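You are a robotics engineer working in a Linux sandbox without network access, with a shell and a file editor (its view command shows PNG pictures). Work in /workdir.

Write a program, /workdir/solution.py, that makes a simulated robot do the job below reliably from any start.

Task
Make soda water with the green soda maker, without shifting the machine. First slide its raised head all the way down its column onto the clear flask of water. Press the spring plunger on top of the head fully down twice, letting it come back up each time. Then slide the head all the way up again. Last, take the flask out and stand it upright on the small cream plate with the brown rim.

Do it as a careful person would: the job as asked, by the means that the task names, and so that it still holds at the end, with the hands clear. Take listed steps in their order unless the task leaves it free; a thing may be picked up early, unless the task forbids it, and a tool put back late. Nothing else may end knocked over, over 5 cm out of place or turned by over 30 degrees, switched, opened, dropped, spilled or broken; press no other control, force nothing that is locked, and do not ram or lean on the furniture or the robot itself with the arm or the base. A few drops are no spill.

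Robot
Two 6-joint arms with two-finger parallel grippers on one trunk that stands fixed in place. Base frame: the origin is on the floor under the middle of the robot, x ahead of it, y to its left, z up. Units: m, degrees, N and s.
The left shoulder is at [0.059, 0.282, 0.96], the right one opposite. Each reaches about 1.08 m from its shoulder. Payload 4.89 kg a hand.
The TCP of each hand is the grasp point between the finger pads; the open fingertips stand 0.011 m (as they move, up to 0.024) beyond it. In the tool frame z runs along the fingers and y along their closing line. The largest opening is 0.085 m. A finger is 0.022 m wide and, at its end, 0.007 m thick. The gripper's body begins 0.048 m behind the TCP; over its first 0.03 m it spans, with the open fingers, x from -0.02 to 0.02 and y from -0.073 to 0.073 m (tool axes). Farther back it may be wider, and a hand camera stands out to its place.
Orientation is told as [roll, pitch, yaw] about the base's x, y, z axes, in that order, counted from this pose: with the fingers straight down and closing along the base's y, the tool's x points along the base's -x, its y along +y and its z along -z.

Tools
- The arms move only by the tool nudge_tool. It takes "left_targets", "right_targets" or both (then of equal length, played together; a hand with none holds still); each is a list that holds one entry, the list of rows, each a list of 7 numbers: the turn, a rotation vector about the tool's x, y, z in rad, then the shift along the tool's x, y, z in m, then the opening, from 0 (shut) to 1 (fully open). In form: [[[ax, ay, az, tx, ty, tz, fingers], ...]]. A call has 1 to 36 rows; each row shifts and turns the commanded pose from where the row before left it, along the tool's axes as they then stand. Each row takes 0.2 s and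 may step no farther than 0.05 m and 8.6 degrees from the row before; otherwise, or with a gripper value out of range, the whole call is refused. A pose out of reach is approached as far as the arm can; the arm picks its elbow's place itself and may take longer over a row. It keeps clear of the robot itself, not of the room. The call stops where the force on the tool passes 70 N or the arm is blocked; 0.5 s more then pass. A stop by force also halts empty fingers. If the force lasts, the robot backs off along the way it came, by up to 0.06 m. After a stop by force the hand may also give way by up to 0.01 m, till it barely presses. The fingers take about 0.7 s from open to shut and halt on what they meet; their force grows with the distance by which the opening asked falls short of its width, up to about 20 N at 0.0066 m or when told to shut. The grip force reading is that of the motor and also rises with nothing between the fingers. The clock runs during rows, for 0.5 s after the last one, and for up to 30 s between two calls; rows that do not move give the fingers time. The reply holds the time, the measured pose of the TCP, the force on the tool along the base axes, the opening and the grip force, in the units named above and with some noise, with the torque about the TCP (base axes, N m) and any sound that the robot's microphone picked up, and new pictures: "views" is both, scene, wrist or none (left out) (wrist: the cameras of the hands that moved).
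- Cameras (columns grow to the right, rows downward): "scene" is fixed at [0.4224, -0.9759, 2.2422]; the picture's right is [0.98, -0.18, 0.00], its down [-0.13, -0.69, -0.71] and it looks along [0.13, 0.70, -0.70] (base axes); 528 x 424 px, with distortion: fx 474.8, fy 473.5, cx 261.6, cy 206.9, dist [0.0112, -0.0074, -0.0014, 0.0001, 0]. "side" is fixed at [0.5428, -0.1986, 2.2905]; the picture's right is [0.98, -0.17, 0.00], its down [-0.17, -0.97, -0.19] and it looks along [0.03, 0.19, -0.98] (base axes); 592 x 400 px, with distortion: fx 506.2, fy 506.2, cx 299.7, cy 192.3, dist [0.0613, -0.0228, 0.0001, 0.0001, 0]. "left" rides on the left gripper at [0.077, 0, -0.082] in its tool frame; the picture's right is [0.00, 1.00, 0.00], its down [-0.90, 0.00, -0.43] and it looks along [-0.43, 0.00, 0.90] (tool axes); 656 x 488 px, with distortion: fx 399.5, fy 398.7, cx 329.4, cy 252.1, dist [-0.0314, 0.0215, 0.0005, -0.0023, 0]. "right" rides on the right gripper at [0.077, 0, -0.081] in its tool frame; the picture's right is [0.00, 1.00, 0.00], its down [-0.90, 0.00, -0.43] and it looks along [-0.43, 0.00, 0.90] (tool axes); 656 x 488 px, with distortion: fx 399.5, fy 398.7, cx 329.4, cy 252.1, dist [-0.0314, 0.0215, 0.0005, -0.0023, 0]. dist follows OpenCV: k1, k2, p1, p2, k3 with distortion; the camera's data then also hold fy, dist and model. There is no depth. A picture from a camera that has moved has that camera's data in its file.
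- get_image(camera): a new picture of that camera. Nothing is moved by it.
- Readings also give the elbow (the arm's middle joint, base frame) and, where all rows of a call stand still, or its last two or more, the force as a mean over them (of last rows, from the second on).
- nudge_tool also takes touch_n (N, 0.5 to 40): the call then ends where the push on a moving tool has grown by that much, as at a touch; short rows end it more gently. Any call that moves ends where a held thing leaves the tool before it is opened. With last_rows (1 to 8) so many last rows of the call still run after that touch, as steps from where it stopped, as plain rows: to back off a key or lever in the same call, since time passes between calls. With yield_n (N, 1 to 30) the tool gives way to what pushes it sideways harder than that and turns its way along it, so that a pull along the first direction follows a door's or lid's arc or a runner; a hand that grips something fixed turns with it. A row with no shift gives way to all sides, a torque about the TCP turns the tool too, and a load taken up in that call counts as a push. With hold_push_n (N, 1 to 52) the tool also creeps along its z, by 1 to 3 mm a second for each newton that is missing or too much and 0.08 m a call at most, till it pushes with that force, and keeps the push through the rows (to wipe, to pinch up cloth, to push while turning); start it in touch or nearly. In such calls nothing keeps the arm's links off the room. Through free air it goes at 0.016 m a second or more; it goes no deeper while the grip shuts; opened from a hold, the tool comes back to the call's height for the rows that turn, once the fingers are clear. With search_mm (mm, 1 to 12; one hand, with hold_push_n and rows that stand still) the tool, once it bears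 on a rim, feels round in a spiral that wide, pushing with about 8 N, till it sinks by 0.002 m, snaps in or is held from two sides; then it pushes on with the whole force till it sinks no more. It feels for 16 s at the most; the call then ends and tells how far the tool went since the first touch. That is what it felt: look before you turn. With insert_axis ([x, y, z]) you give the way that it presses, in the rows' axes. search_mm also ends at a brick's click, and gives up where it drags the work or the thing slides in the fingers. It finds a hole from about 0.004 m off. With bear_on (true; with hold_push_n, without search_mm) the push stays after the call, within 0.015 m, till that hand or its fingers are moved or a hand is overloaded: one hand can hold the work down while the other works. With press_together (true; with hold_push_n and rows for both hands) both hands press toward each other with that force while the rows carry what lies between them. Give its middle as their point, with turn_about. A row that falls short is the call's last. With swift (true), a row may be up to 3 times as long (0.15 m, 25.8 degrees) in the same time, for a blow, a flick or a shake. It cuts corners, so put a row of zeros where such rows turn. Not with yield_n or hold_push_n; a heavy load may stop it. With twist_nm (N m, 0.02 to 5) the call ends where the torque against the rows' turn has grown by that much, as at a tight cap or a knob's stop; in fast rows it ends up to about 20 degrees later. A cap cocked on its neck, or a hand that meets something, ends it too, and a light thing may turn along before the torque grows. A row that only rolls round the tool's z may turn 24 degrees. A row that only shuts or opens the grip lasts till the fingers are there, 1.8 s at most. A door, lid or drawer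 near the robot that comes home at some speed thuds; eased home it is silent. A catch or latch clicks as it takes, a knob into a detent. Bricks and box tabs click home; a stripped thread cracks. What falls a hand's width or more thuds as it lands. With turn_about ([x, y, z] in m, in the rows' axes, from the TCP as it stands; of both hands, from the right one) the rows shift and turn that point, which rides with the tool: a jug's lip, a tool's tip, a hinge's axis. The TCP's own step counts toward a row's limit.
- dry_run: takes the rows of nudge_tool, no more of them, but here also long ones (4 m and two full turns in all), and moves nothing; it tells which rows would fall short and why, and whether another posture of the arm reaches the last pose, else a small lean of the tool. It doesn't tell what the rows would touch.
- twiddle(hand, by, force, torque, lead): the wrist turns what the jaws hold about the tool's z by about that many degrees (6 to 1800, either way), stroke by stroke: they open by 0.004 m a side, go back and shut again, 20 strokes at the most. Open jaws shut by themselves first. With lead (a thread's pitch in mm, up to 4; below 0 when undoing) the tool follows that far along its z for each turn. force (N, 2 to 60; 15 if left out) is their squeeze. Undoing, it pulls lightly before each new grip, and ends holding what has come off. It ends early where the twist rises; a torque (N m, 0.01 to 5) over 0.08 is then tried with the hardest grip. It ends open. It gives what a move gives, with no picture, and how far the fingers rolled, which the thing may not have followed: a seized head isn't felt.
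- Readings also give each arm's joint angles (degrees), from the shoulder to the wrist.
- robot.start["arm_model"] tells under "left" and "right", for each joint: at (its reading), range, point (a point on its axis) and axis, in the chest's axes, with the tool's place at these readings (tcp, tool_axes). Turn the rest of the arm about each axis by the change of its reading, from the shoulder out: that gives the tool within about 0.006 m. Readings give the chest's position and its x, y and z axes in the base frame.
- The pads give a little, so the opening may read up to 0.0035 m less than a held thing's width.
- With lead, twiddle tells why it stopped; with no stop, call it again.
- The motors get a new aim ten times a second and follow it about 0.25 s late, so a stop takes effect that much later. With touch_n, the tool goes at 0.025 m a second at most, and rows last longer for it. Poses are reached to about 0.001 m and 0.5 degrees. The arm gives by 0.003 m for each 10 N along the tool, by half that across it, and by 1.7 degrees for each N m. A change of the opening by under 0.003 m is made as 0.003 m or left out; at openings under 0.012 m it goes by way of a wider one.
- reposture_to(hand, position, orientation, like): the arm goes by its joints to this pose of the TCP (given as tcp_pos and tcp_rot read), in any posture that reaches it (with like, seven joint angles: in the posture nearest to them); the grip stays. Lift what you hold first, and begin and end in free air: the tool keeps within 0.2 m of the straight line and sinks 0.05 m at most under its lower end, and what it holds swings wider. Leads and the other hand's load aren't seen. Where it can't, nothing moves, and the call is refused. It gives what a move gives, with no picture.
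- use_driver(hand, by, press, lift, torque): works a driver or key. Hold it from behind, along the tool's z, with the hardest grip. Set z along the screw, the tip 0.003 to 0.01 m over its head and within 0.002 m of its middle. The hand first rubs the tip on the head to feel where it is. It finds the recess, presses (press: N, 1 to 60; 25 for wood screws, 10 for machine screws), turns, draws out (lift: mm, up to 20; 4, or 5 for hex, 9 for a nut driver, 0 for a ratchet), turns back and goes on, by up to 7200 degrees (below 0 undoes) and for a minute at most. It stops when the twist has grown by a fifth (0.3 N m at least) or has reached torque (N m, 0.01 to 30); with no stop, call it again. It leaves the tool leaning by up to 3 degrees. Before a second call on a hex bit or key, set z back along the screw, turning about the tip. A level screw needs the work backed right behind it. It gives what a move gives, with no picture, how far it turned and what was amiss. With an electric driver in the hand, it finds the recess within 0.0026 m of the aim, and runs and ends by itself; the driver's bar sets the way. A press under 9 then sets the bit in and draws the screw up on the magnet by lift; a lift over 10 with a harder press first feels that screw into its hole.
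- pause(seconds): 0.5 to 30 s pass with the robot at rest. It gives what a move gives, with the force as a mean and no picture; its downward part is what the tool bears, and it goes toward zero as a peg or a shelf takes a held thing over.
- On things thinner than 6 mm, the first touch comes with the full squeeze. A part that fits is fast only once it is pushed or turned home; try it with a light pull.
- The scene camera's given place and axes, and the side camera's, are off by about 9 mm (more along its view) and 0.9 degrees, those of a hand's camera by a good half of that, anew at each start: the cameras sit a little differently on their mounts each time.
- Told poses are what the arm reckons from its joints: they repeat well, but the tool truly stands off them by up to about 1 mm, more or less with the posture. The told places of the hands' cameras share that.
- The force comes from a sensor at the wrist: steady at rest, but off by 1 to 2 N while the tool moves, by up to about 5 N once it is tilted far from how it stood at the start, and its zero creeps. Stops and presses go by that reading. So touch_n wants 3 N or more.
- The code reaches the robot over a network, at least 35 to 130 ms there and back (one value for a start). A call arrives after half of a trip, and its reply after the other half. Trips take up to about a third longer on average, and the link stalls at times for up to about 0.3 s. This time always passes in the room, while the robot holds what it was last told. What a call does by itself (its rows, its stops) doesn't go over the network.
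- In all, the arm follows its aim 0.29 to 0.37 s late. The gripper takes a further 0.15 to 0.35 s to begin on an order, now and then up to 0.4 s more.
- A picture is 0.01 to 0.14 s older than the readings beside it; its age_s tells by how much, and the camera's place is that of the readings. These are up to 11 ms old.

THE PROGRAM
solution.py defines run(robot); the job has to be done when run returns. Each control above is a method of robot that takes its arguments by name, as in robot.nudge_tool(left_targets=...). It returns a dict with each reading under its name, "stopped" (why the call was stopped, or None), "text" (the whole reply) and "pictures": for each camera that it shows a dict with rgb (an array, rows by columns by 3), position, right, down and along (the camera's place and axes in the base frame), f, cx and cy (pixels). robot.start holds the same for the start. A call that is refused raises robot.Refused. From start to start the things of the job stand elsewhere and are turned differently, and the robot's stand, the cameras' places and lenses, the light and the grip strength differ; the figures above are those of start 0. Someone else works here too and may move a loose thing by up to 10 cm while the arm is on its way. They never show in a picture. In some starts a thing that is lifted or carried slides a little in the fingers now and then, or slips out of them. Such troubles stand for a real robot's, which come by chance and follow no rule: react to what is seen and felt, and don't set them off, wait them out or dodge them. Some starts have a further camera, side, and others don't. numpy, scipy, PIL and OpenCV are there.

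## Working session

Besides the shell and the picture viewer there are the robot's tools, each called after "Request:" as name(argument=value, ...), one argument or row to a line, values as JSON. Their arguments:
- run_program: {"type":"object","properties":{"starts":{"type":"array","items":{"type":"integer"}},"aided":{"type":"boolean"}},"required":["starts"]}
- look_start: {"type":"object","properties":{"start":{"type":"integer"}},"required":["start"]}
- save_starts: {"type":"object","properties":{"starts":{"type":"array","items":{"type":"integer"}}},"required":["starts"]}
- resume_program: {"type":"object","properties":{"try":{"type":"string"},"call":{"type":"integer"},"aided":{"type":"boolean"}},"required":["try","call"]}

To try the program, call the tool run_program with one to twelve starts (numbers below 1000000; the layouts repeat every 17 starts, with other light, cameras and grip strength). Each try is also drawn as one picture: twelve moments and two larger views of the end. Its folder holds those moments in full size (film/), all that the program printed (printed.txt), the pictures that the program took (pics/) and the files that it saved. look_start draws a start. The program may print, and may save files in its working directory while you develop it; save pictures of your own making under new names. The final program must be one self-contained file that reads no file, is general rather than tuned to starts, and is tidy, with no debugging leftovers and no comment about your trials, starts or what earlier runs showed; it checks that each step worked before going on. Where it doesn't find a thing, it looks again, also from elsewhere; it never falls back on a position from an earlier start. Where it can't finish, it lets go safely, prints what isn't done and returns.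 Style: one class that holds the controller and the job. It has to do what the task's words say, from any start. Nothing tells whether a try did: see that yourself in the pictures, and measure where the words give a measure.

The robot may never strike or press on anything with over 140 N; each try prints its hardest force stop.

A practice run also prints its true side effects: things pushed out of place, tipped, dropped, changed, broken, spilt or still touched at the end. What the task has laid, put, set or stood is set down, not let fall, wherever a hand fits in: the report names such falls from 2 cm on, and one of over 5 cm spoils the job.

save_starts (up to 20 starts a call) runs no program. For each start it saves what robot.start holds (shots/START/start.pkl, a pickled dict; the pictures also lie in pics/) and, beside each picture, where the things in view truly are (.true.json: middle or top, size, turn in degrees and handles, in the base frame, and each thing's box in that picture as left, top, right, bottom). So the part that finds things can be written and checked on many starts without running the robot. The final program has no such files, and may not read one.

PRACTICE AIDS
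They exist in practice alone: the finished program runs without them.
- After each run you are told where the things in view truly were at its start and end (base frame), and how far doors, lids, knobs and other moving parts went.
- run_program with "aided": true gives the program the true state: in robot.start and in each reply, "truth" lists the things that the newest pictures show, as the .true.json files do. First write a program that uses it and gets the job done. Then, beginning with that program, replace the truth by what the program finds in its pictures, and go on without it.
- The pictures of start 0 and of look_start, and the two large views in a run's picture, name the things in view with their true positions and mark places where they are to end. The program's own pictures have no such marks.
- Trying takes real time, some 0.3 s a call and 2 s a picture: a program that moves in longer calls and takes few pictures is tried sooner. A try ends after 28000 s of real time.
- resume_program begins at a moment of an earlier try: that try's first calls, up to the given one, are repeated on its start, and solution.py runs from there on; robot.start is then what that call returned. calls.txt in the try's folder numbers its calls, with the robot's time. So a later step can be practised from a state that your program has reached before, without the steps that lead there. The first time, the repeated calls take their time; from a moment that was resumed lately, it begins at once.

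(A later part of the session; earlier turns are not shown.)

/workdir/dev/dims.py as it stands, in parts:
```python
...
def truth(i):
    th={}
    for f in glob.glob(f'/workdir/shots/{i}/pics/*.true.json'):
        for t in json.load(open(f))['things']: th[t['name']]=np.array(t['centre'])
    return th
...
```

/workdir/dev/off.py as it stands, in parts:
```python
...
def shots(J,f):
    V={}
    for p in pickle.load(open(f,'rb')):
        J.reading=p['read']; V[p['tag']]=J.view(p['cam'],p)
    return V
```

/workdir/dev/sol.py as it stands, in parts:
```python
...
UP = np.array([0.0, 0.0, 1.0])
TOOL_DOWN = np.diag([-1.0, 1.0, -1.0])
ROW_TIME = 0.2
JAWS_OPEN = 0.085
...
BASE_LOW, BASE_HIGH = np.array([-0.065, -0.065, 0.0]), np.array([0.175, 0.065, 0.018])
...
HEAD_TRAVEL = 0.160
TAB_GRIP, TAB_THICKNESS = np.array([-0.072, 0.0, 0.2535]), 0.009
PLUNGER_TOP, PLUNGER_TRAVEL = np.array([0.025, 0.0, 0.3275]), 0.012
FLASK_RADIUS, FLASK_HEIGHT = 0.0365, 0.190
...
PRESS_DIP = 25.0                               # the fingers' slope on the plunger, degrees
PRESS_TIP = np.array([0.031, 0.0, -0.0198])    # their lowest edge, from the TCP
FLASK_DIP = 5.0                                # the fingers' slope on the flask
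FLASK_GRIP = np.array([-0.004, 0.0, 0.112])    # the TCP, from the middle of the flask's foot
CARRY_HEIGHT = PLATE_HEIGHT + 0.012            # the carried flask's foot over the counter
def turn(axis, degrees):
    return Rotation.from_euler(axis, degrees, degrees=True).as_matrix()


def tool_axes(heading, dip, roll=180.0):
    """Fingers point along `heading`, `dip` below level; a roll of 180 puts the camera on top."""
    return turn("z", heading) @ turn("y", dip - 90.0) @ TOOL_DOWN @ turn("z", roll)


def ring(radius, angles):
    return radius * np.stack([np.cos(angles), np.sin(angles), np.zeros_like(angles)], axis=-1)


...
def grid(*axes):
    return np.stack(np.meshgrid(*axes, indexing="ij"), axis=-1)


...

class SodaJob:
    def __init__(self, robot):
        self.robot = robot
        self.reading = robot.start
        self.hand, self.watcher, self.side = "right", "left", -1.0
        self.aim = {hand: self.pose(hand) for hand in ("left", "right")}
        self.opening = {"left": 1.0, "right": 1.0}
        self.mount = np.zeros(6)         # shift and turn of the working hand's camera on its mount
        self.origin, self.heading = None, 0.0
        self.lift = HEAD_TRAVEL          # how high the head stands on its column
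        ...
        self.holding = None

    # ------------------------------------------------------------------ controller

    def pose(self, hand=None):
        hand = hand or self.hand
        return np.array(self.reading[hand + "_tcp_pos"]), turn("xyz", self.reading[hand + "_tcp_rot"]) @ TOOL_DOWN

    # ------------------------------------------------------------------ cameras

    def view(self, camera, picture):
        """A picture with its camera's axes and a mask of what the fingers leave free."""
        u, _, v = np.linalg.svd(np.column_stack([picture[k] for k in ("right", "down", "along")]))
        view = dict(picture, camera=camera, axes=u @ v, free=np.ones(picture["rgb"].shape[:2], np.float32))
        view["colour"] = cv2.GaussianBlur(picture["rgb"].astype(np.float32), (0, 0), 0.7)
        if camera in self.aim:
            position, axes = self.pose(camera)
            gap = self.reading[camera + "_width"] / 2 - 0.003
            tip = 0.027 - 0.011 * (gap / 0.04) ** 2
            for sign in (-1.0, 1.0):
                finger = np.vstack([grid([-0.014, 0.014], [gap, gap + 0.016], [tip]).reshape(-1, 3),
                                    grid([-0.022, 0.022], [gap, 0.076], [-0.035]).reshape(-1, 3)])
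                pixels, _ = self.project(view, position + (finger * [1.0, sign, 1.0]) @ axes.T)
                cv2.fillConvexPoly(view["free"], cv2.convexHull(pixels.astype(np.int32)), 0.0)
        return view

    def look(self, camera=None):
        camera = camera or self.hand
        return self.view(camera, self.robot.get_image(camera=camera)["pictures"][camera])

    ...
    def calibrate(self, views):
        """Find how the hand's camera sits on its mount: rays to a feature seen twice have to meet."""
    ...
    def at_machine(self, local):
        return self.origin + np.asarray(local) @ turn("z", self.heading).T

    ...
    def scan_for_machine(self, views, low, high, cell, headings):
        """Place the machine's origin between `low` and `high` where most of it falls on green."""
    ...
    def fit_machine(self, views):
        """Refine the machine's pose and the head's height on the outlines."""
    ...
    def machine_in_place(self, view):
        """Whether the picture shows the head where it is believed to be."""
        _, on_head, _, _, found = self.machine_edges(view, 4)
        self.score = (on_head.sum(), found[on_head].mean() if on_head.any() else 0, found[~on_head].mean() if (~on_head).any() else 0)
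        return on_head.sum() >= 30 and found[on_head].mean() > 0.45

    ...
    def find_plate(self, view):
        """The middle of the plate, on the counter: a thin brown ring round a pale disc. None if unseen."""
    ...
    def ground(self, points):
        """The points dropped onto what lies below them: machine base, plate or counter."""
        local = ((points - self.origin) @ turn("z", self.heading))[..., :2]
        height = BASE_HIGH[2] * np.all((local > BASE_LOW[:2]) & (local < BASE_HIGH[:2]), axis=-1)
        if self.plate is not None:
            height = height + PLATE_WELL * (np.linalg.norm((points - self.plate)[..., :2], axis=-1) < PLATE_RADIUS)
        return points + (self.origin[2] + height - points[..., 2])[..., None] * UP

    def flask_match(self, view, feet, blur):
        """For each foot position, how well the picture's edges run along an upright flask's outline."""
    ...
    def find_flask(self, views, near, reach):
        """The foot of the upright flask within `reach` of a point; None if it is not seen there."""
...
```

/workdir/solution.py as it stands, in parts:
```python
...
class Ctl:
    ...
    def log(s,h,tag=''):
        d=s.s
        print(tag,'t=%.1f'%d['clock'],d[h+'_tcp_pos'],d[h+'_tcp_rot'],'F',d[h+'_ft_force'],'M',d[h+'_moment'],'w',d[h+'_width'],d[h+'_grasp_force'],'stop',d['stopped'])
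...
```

```bash
cd /workdir; python3 - <<'E'
s=open('dev/sol.py').read()
s=s.replace('''    # ------------------------------------------------------------------ cameras
''','''    def force(self):
        """The upward force on the working hand, with the sensor's offset."""
        return self.reading[self.hand + "_ft_force"][2]

    def width(self):
        return self.reading[self.hand + "_width"]

    def nudge(self, poses, rest, hand=None, **options):
        """Go through the poses, one a row, then stand still for `rest` rows. False if stopped."""
        hand = hand or self.hand
        position, axes = self.aim[hand]
        rows = []
        for next_position, next_axes in poses + [poses[-1] if poses else self.aim[hand]] * rest:
            step = np.r_[Rotation.from_matrix(axes.T @ next_axes).as_rotvec(), (next_position - position) @ axes]
            rows.append(step.tolist() + [self.opening[hand]])
            position, axes = next_position, next_axes
        self.reading = self.robot.nudge_tool(**{hand + "_targets": [rows]}, **options)
        self.aim[hand] = self.pose(hand) if self.reading["stopped"] else (position, axes)
        return not self.reading["stopped"]

    def move(self, position, axes=None, speed=0.15, rest=1, hand=None, **options):
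        """Move along a straight line, easing in and out. False if stopped."""
        start, start_axes = self.aim[hand or self.hand]
        swing = Rotation.from_matrix(start_axes.T @ (start_axes if axes is None else axes)).as_rotvec()
        seconds = max(np.linalg.norm(position - start) / speed, np.degrees(np.linalg.norm(swing)) / 26.0)
        count = int(np.clip(np.ceil(seconds / ROW_TIME), 1, 36 - rest))
        shares = (1 - np.cos(np.pi * np.arange(1, count + 1) / count)) / 2
        poses = [(start + s * (position - start), start_axes @ Rotation.from_rotvec(s * swing).as_matrix())
                 for s in shares]
        return self.nudge(poses, rest, hand, **options)

    def go(self, position, axes=None, speed=0.15, rest=1, hand=None):
        """A move through free air, which has to arrive."""
        if not self.move(position, axes, speed, rest, hand) or np.linalg.norm(self.pose(hand)[0] - position) > 0.01:
            raise RuntimeError(f"the arm did not get to {np.round(position, 2)}")

    def creep(self, rise):
        """A small step up or down; gives the force once the hand is at rest."""
        position, axes = self.aim[self.hand]
        self.nudge([(position + rise * UP, axes)], 4)
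        return self.force()

    def grip(self, width):
        self.opening[self.hand] = width / JAWS_OPEN
        self.nudge([], 5)
        return self.width()

    def back_off(self, distance):
        """Draw the hand back, level, against the way its fingers point."""
        position, axes = self.aim[self.hand]
        ahead = axes[:, 2] * [1.0, 1.0, 0.0]
        self.go(position - distance * ahead / np.linalg.norm(ahead), speed=0.07, rest=0)

    def face(self, point, swing, distance, dip=0.0):
        """Look at a point from the machine's front, swung by some degrees toward the hand's own side."""
        heading = self.heading - self.side * swing
        self.go(point - ring(distance, np.radians(heading)), tool_axes(heading, dip))
        return self.look()

    # ------------------------------------------------------------------ cameras
''')
s=s.replace('''        view["colour"] = cv2.GaussianBlur(picture["rgb"].astype(np.float32), (0, 0), 0.7)
''','''        view["colour"] = without_cast(cv2.GaussianBlur(picture["rgb"].astype(np.float32), (0, 0), 0.7))
''')
s=s.replace('''class SodaJob:
''','''def without_cast(colour):
    """The picture with its commonest near-grey tint made grey."""
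    pixels = colour[::4, ::4].reshape(-1, 3)
    pixels = pixels[(pixels.min(1) > 25) & (pixels.max(1) < 235)]
    tints, cast = np.log(pixels / pixels[:, 1:2]), np.zeros(3, np.float32)
    for reach in (0.2, 0.14, 0.1, 0.07):
        near = np.linalg.norm(tints - cast, axis=1) < reach
        if near.sum() > 200:
            cast = tints[near].mean(0)
    return colour / np.exp(np.clip(cast, -0.12, 0.12))


class SodaJob:
''')
s+='''
    # ------------------------------------------------------------------ looking round

    def first_look(self):
        """Find machine and plate roughly, choose the hands and turn the working hand's camera up."""
        views = [self.view(camera, picture) for camera, picture in self.robot.start["pictures"].items()]
        cameras = [view["camera"] for view in views]
        for swing in (20.0, -15.0, None):
            if self.scan_for_machine(views, np.array([0.5, -0.4, 0.7]), np.array([1.0, 0.4, 1.1]),
                                     0.0125, np.arange(-45, 46, 15)):
                sightings = [(self.find_plate(view), self.score) for view in views]
                self.plate = max(sightings, key=lambda sighting: sighting[1])[0]
                if self.plate is not None:
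                    break
            if swing is None:
                raise RuntimeError("the soda maker and the plate were not both found")
            for hand, side in (("left", 1.0), ("right", -1.0)):
                self.go(np.array([0.44, 0.26 * side, 1.3]), tool_axes(-side * swing, 60.0, 0.0), hand=hand)
            views += [self.look(camera) for camera in cameras]
        if self.plate[1] > self.origin[1]:
            self.hand, self.watcher, self.side = "left", "right", 1.0
        self.post_watcher(0.0)
        with warnings.catch_warnings():
            warnings.simplefilter("ignore")
            angles = Rotation.from_matrix(tool_axes(-45.0 * self.side, 15.0) @ TOOL_DOWN).as_euler("xyz", degrees=True)
        self.reading = self.robot.reposture_to(hand=self.hand, position=[0.42, 0.05 * self.side, 1.3],
                                               orientation=angles.tolist(), like=[18, -14, 0, 91, -29, -64, -7])
        self.aim[self.hand] = self.pose()
        return [view for view in views if view["camera"] == self.hand]

    def post_watcher(self, rise):
        """Put the other hand out of the way, with its camera on the plate."""
        position = np.array([self.origin[0] - 0.21, self.origin[1] - 0.26 * self.side, self.origin[2] + 0.38 + rise])
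        sight = self.plate - position
        heading = np.degrees(np.arctan2(sight[1], sight[0]))
        self.go(position, tool_axes(heading, 58.0, 0.0), hand=self.watcher)

    def survey_machine(self, views=()):
        """Measure the machine, and the flask in it, from close by."""
        self.opening[self.hand] = 1.0
        for swing, distance in ((35.0, 0.28), (20.0, 0.32), (45.0, 0.30)):
            middle = self.origin + 0.37 * UP
            close = [self.face(middle, swing, distance), self.face(middle - 0.05 * UP, 0.0, distance - 0.03)]
            self.go(middle - ring(0.22, np.radians(self.heading)), tool_axes(self.heading, 0.0, 180.0 + 90.0 * self.side))
            views = [*views, *close, self.look()]
            slack = np.array([0.12, 0.12, 0.06])
            if self.calibrate(views) and self.scan_for_machine(views[-3:], self.origin - slack, self.origin + slack,
                                                               0.006, self.heading + np.arange(-20, 21, 5)):
                self.fit_machine(views[-3:])
                if all(self.machine_in_place(view) for view in close):
                    return close
        raise RuntimeError("the soda maker could not be measured")

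    def survey_plate(self):
        """Measure the plate with the working hand, and learn how the watching camera misjudges it."""
        for attempt, (sideways, distance) in enumerate(((0.0, 0.22), (0.1, 0.27), (-0.1, 0.27), (0.0, 0.27))):
            spot = np.array([min(self.plate[0], self.origin[0] + 0.03), self.plate[1] + sideways, self.origin[2] + 0.27])
            plate = self.find_plate(self.face(spot, 0.0, distance, 20.0))
            if plate is not None:
                self.plate = plate
                watched = self.find_plate(self.look(self.watcher))
                if watched is not None and np.linalg.norm(watched - plate) < 0.045:
                    self.plate_offset = watched - plate
                    return
                self.post_watcher(0.03 * (attempt + 1))
        raise RuntimeError("the plate was not seen by both hands")

    def watch_plate(self):
        """Where the plate is now, as the other hand sees it."""
        for rise in (None, 0.05, 0.1):
            if rise is not None:
                self.post_watcher(rise)
            watched = self.find_plate(self.look(self.watcher))
            if watched is not None:
                self.plate = watched - self.plate_offset
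                return self.plate
        raise RuntimeError("the plate was lost from view")

    def survey_flask(self):
        """Find the standing flask from two sides, near where it last was."""
        self.opening[self.hand] = 1.0
        for swing, distance, reach in ((25.0, 0.22, 0.12), (-15.0, 0.26, 0.2), (35.0, 0.26, 0.2)):
            middle = self.ground(self.flask) + 0.2 * UP
            views = [self.face(middle, s, distance, FLASK_DIP) for s in (swing, 0.0)]
            flask = self.find_flask(views, self.flask, reach)
            if flask is not None:
                self.flask = flask
                return views
        raise RuntimeError("the flask was not found standing")

    # ------------------------------------------------------------------ head and plunger

    def slide_head(self, way):
        """Pinch the head's tab and slide it to its lower (-1) or upper (+1) stop."""
        goal = HEAD_TRAVEL * (way > 0)
        for _ in range(3):
            tab = self.at_machine(TAB_GRIP + self.lift * UP)
            self.opening[self.hand] = 0.5
            self.go(tab - ring(0.1, np.radians(self.heading)), tool_axes(self.heading, 0.0, 180.0 + 90.0 * self.side))
            if self.machine_in_place(self.look()):
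                pinched = self.move(tab, speed=0.04, touch_n=5.0) and abs(self.grip(0.0) - TAB_THICKNESS) < 0.004
                at_stop = pinched and self.run_to_stop(way, goal)
                self.grip(JAWS_OPEN / 2)
                self.back_off(0.1)
                if at_stop and self.machine_in_place(self.look()):
                    return
            self.survey_machine()
        raise RuntimeError("the head did not get to its stop")

    def run_to_stop(self, way, goal):
        """Slide the pinched head to just short of its stop and feel for that.

        The upper stop is met gently, for a harder pull would tip the machine."""
        height, lift = self.pose()[0][2], self.lift
        end = self.aim[self.hand][0] + (goal - lift) * UP
        if abs(goal - lift) > 0.01:
            self.creep(0.005 * way)
            self.move(end - 0.004 * way * UP, speed=0.04, rest=0, touch_n=6.0)
        sliding = self.creep(0.0)
        for _ in range(14):
            resistance = way * (sliding - self.creep(0.001 * way))
            self.lift = lift + self.pose()[0][2] - height
            short = way * (goal - self.lift)
            if resistance > (2.0 if way > 0 and short < 0.0015 else 5.0):
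                self.move(self.pose()[0])
                if abs(short) < 0.005:
                    self.lift = goal
                return abs(short) < 0.005
        return False

    def press_plunger(self):
        """Press the plunger down to its stop with the shut fingers, and let it come up again."""
        for _ in range(3):
            top = self.at_machine(PLUNGER_TOP - PRESS_TIP)
            if np.linalg.norm(self.aim[self.hand][0] - top) > 0.03:
                self.opening[self.hand] = 0.0
                self.go(top + 0.04 * UP - ring(0.14, np.radians(self.heading)), tool_axes(self.heading, PRESS_DIP))
                if not self.machine_in_place(self.look()):
                    self.survey_machine()
                    continue
                self.go(top + 0.02 * UP, speed=0.1)
            self.go(top + 0.005 * UP, speed=0.03, rest=4)
            free, push, depth, at_stop = self.force(), 0.0, -0.005, False
            while not at_stop and push < 50.0 and depth < PLUNGER_TRAVEL + 0.008 and not self.reading["stopped"]:
                last_push, last_depth = push, depth
                push, depth = self.creep(-0.003) - free, top[2] - self.pose()[0][2]
                at_stop = depth > PLUNGER_TRAVEL - 0.003 and depth - last_depth < 0.0008 and push - last_push > 3.0
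            self.move(top - 0.005 * UP, speed=0.02, rest=4)
            springs_back = self.force() - free > 1.0
            self.go(top + 0.012 * UP, speed=0.03, rest=3)
            if at_stop and not springs_back:
                raise RuntimeError("the plunger did not come back up")
            if at_stop:
                return
            self.back_off(0.16)
            self.survey_machine()
        raise RuntimeError("the plunger did not get to its stop")

    # ------------------------------------------------------------------ flask

    def take_flask(self):
        """Grip the flask round its middle; it is looked at again up to the moment the fingers shut."""
        for _ in range(4):
            views = self.survey_flask()
            axes, ahead = tool_axes(self.heading, FLASK_DIP), ring(1.0, np.radians(self.heading))
            offset = turn("z", self.heading) @ FLASK_GRIP
            self.go(self.flask + offset - 0.1 * ahead, axes, speed=0.1)
            views.append(self.look())
            if self.find_flask(views[-1:], self.flask, 0.006) is not None:
                self.flask = self.find_flask(views, self.flask, 0.006)
                self.go(self.flask + offset, speed=0.05, rest=4)
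                empty = self.force()
                if self.find_flask([self.look()], self.flask, 0.003) is not None:
                    if abs(self.grip(0.0) - 2 * FLASK_RADIUS) < 0.004:
                        self.holding = {"offset": offset, "empty": empty}
                        return
                    self.grip(JAWS_OPEN)
            self.back_off(0.1)
        raise RuntimeError("the flask could not be gripped")

    def foot(self):
        return self.pose()[0] - self.holding["offset"]

    def still_held(self):
        """Whether the flask is in the fingers; notes how far it has slid in them."""
        self.flask = self.foot()
        if abs(self.width() - 2 * FLASK_RADIUS) > 0.004:
            return False
        ahead = ring(1.0, np.radians(self.heading))
        shifts = grid(np.arange(-0.012, 0.0121, 0.001), np.arange(-0.05, 0.006, 0.0005)).reshape(-1, 2)
        feet = self.flask + shifts @ [ahead, UP]
        scores = self.flask_match(self.look(), feet, 1.0)
        self.score = (scores.max(), shifts[scores.argmax()])
        if scores.max() > 0.25:
            self.holding["offset"] = self.holding["offset"] - shifts[scores.argmax(), 1] * UP
        return True

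    def carry(self, foot):
        """Bring the flask's foot to a point, in short guarded stretches. False if it slipped out."""
        for _ in range(16):
            way = foot - self.foot()
            if np.linalg.norm(way) < 0.003:
                return True
            if abs(way[2]) > 0.003:
                way = way[2] * UP
            way *= min(1.0, 0.06 / np.linalg.norm(way))
            self.move(self.pose()[0] + way, speed=0.03, rest=0, touch_n=3.5)
            if not self.still_held():
                return False
        raise RuntimeError("something is in the flask's way")

    def set_down(self):
        """Lower the flask until what is below bears its weight."""
        drop = self.foot()[2] - self.ground(self.foot())[2]
        self.move(self.pose()[0] - (drop + 0.01) * UP, speed=0.015, rest=0, touch_n=3.0)
        for _ in range(15):
            if self.creep(-0.001) > self.holding["empty"] - 1.0:
                return True
        return False

    def let_go(self):
        self.flask = self.ground(self.foot())
        self.move(self.pose()[0])
        self.grip(JAWS_OPEN)
        self.holding = None
        self.back_off(0.13)

    def bring_to_plate(self):
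        """Take the held flask out sideways and set it down in the middle of the plate."""
        local = (self.foot() - self.origin) @ turn("z", self.heading)
        if abs(local[1]) < 0.05:
            for y in (local[1], 0.06 * self.side):
                if not self.carry(self.at_machine([local[0], y, BASE_HIGH[2] + 0.009])):
                    return False
        for _ in range(4):
            goal = self.watch_plate()
            if not self.carry(goal + CARRY_HEIGHT * UP):
                return False
            if np.linalg.norm(self.watch_plate() - goal) < 0.01:
                if self.set_down() and np.linalg.norm(self.watch_plate() - goal) < 0.015:
                    return True
        raise RuntimeError("the flask could not be set down on the plate")

    def serve_flask(self):
        for _ in range(4):
            self.survey_plate()
            self.take_flask()
            placed = self.bring_to_plate()
            self.let_go()
            if placed:
                views = self.survey_flask()
                plate = self.find_plate(views[-1])
                self.plate = self.watch_plate() if plate is None else plate
                if np.linalg.norm((self.flask - self.plate)[:2]) < 0.02:
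                    return
        raise RuntimeError("the flask does not stand on the plate")

    # ------------------------------------------------------------------ the job

    def prepare(self):
        views = self.survey_machine(self.first_look())
        self.flask = self.find_flask(views, self.origin, 0.12)
        if self.flask is None:
            self.flask = self.ground(self.origin)
            self.survey_flask()

    def run(self):
        self.prepare()
        self.slide_head(-1)
        self.press_plunger()
        self.press_plunger()
        self.back_off(0.16)
        self.slide_head(1)
        self.serve_flask()


def run(robot):
    SodaJob(robot).run()
'''
open('dev/sol.py','w').write(s)
E
cat > dev/dbg.py <<'E'

# ---- debugging wrapper (development only)
import pickle as _pk, time as _tm, traceback as _tb
class _Rob:
    def __init__(s, r, L): s.r=r; s.L=L; s.start=r.start; s.Refused=r.Refused; s.truth={}; s.note(r.start); s.last=r.start; s.shots=[]; s.tag='start'; s.n=0
    def note(s, d):
        t=d.get('truth')
        if t:
            for x in (t if isinstance(t,list) else t['things']): s.truth[x['name']]=x
    def __getattr__(s, name):
        f=getattr(s.r,name)
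        def g(**kw):
            d=f(**kw); s.note(d)
            if name=='get_image':
                p=dict(d['pictures'][kw['camera']]); p.update(tag='%d %s'%(len(s.shots),s.tag),cam=kw['camera'],read={k:v for k,v in s.last.items() if k not in('pictures','text','arm_model','truth')},truth=dict(s.truth)); s.shots.append(p)
                if s.truth: s.L('      truth',[(k[-5:],v['centre'],v.get('now',v.get('tilt'))) for k,v in s.truth.items() if k in('soda flask','side plate','soda maker head')])
            elif 'clock' in d:
                s.last=d; s.n+=1; h='left' if ('left_targets' in kw or kw.get('hand')=='left') else 'right'
                s.L('    #%d'%s.n,h[0],'t=%.1f'%d['clock'],d[h+'_tcp_pos'],'F',d[h+'_ft_force'],'w',d[h+'_width'],(d['stopped'] or '')[:150],*[l for l in d['text'].split('\n') if 'heard' in l])
            return d
        return g
_run=run
def run(robot):
    out=open('log.txt','w',buffering=1); np.set_printoptions(precision=4,suppress=True,linewidth=200)
    def L(*a): print(*a,file=out)
    R=_Rob(robot,L)
    def wrap(name):
        f=getattr(SodaJob,name)
        def g(self,*a,**k):
            big=name not in('find_plate','find_flask','machine_in_place','scan_for_machine','fit_machine','calibrate','still_held')
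            if big: L('>',name,[x for x in a if isinstance(x,(int,float))]); old=R.tag; R.tag=name
            t=_tm.process_time(); r=f(self,*a,**k)
            if big: R.tag=old
            else:
                extra={'calibrate':lambda:(self.mount[:3]*1000,np.degrees(self.mount[3:])),'fit_machine':lambda:(self.origin,self.heading,self.lift),'scan_for_machine':lambda:(self.origin,self.heading)}.get(name,lambda:'')()
                L('  =',name,a[0]['camera'] if a and isinstance(a[0],dict) else '',r,'score',np.round(self.score,3) if np.isscalar(getattr(self,'score','')) and hasattr(self,'score') else getattr(self,'score',''),extra,'%.1fs'%(_tm.process_time()-t))
            return r
        setattr(SodaJob,name,g)
    if not hasattr(SodaJob,'_w'):
        SodaJob._w=1
        for n in 'find_plate find_flask machine_in_place scan_for_machine fit_machine calibrate still_held first_look survey_machine survey_plate watch_plate survey_flask slide_head run_to_stop press_plunger take_flask carry set_down let_go'.split():
            if hasattr(SodaJob,n): wrap(n)
    try: _run(R)
    except Exception: L(_tb.format_exc()); print(_tb.format_exc()[-300:])
    finally: _pk.dump(R.shots,open('shots.pkl','wb'))
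E
cat dev/sol.py dev/dbg.py > solution.py; python3 -c "import solution"
```

```text
(no output)
```

Request:
run_program(
  starts=[8],
  aided=true,
)

```text
start 8: the program ran to its end; ended at 201 s after 107 calls; force stops 0; side effects: soda flask is still touched; picture: runs/007_start8/film.png
truly, at the start (base frame, m): soda maker head middle [0.762, 0.01, 1.336], slid to 0.1584 (shut 0.0, open 0.16); soda maker plunger middle [0.743, 0.01, 1.39], slid to -0.0 (shut 0.0, open 0.012); soda flask middle [0.718, 0.01, 1.023], turned 0.0 degrees; side plate middle [0.744, -0.23, 0.922], turned 105.0 degrees; espresso beaker middle [0.72, 0.22, 0.953], turned 0.0 degrees; mug middle [0.734, 0.412, 0.958], turned 40.0 degrees; water jug middle [0.73, -0.5, 0.982], turned 90.0 degrees
truly, at the end (base frame, m): soda maker head middle [0.761, 0.01, 1.337], slid to 0.1599 (shut 0.0, open 0.16); soda maker plunger middle [0.742, 0.01, 1.391], slid to -0.0 (shut 0.0, open 0.012); soda flask middle [0.718, -0.052, 1.035], turned -1.0 degrees; side plate middle [0.744, -0.23, 0.922], turned 105.0 degrees; soda maker middle [0.772, 0.01, 1.125], turned -90.0 degrees; frother button middle [0.893, -0.052, 0.937], slid to -0.0 (shut 0.0, open 0.003); frother jug middle [0.96, -0.04, 1.015], turned -90.0 degrees; milk frother middle [0.96, -0.04, 0.935], turned -90.0 degrees; espresso beaker middle [0.72, 0.22, 0.953], turned 0.0 degrees; tea strainer drawer middle [0.806, -0.245, 0.764], slid to 0.0 (shut 0.0, open 0.369); kettle switch middle [0.863, 0.263, 0.948], turned to 0.0 degrees (shut 0.0, open 14.0); coffee filter drawer middle [0.925, 0.213, 1.46], slid to 0.0 (shut 0.0, open 0.16); funnel middle [1.01, -0.34, 0.972], turned 0.0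 degrees; milk frother cord middle [1.114, -0.101, 0.933]; kettle middle [0.96, 0.287, 1.024], turned -90.0 degrees
truly, parts that move: soda maker head slides from 0 (shut) to 160 (open) mm: 158.4 at the start, -0 to 160 on the way, 159.9 at the end; soda maker plunger slides from 0 (shut) to 12 (open) mm: -0 at the start, -0 to 12 on the way, -0 at the end; paper straw drawer slides from 0 (shut) to 160 (open) mm: 0 at the start, 0 to 0 on the way, 0 at the end; coffee filter drawer slides from 0 (shut) to 160 (open) mm: 0 at the start, 0 to 0 on the way, 0 at the end; descaler drawer slides from 0 (shut) to 160 (open) mm: 0 at the start, 0 to 0 on the way, 0 at the end; kettle switch turns from 0 (shut) to 14 (open) degrees: 0 at the start, 0 to 0 on the way, 0 at the end; kettle lid turns from 0 (shut) to 82 (open) degrees: -0 at the start, -0 to -0 on the way, -0 at the end; frother button slides from 0 (shut) to 3 (open) mm: -0 at the start, -0 to -0 on the way, -0 at the end
e
    goal = self.watch_plate()
  File "solution.py", line 711, in g
    t=_tm.process_time(); r=f(self,*a,**k)
                            ~^^^^^^^^^^^^^
  File "solution.py", line 478, in watch_plate
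    raise RuntimeError("the plate was lost from view")
RuntimeError: the plate was lost from view
```

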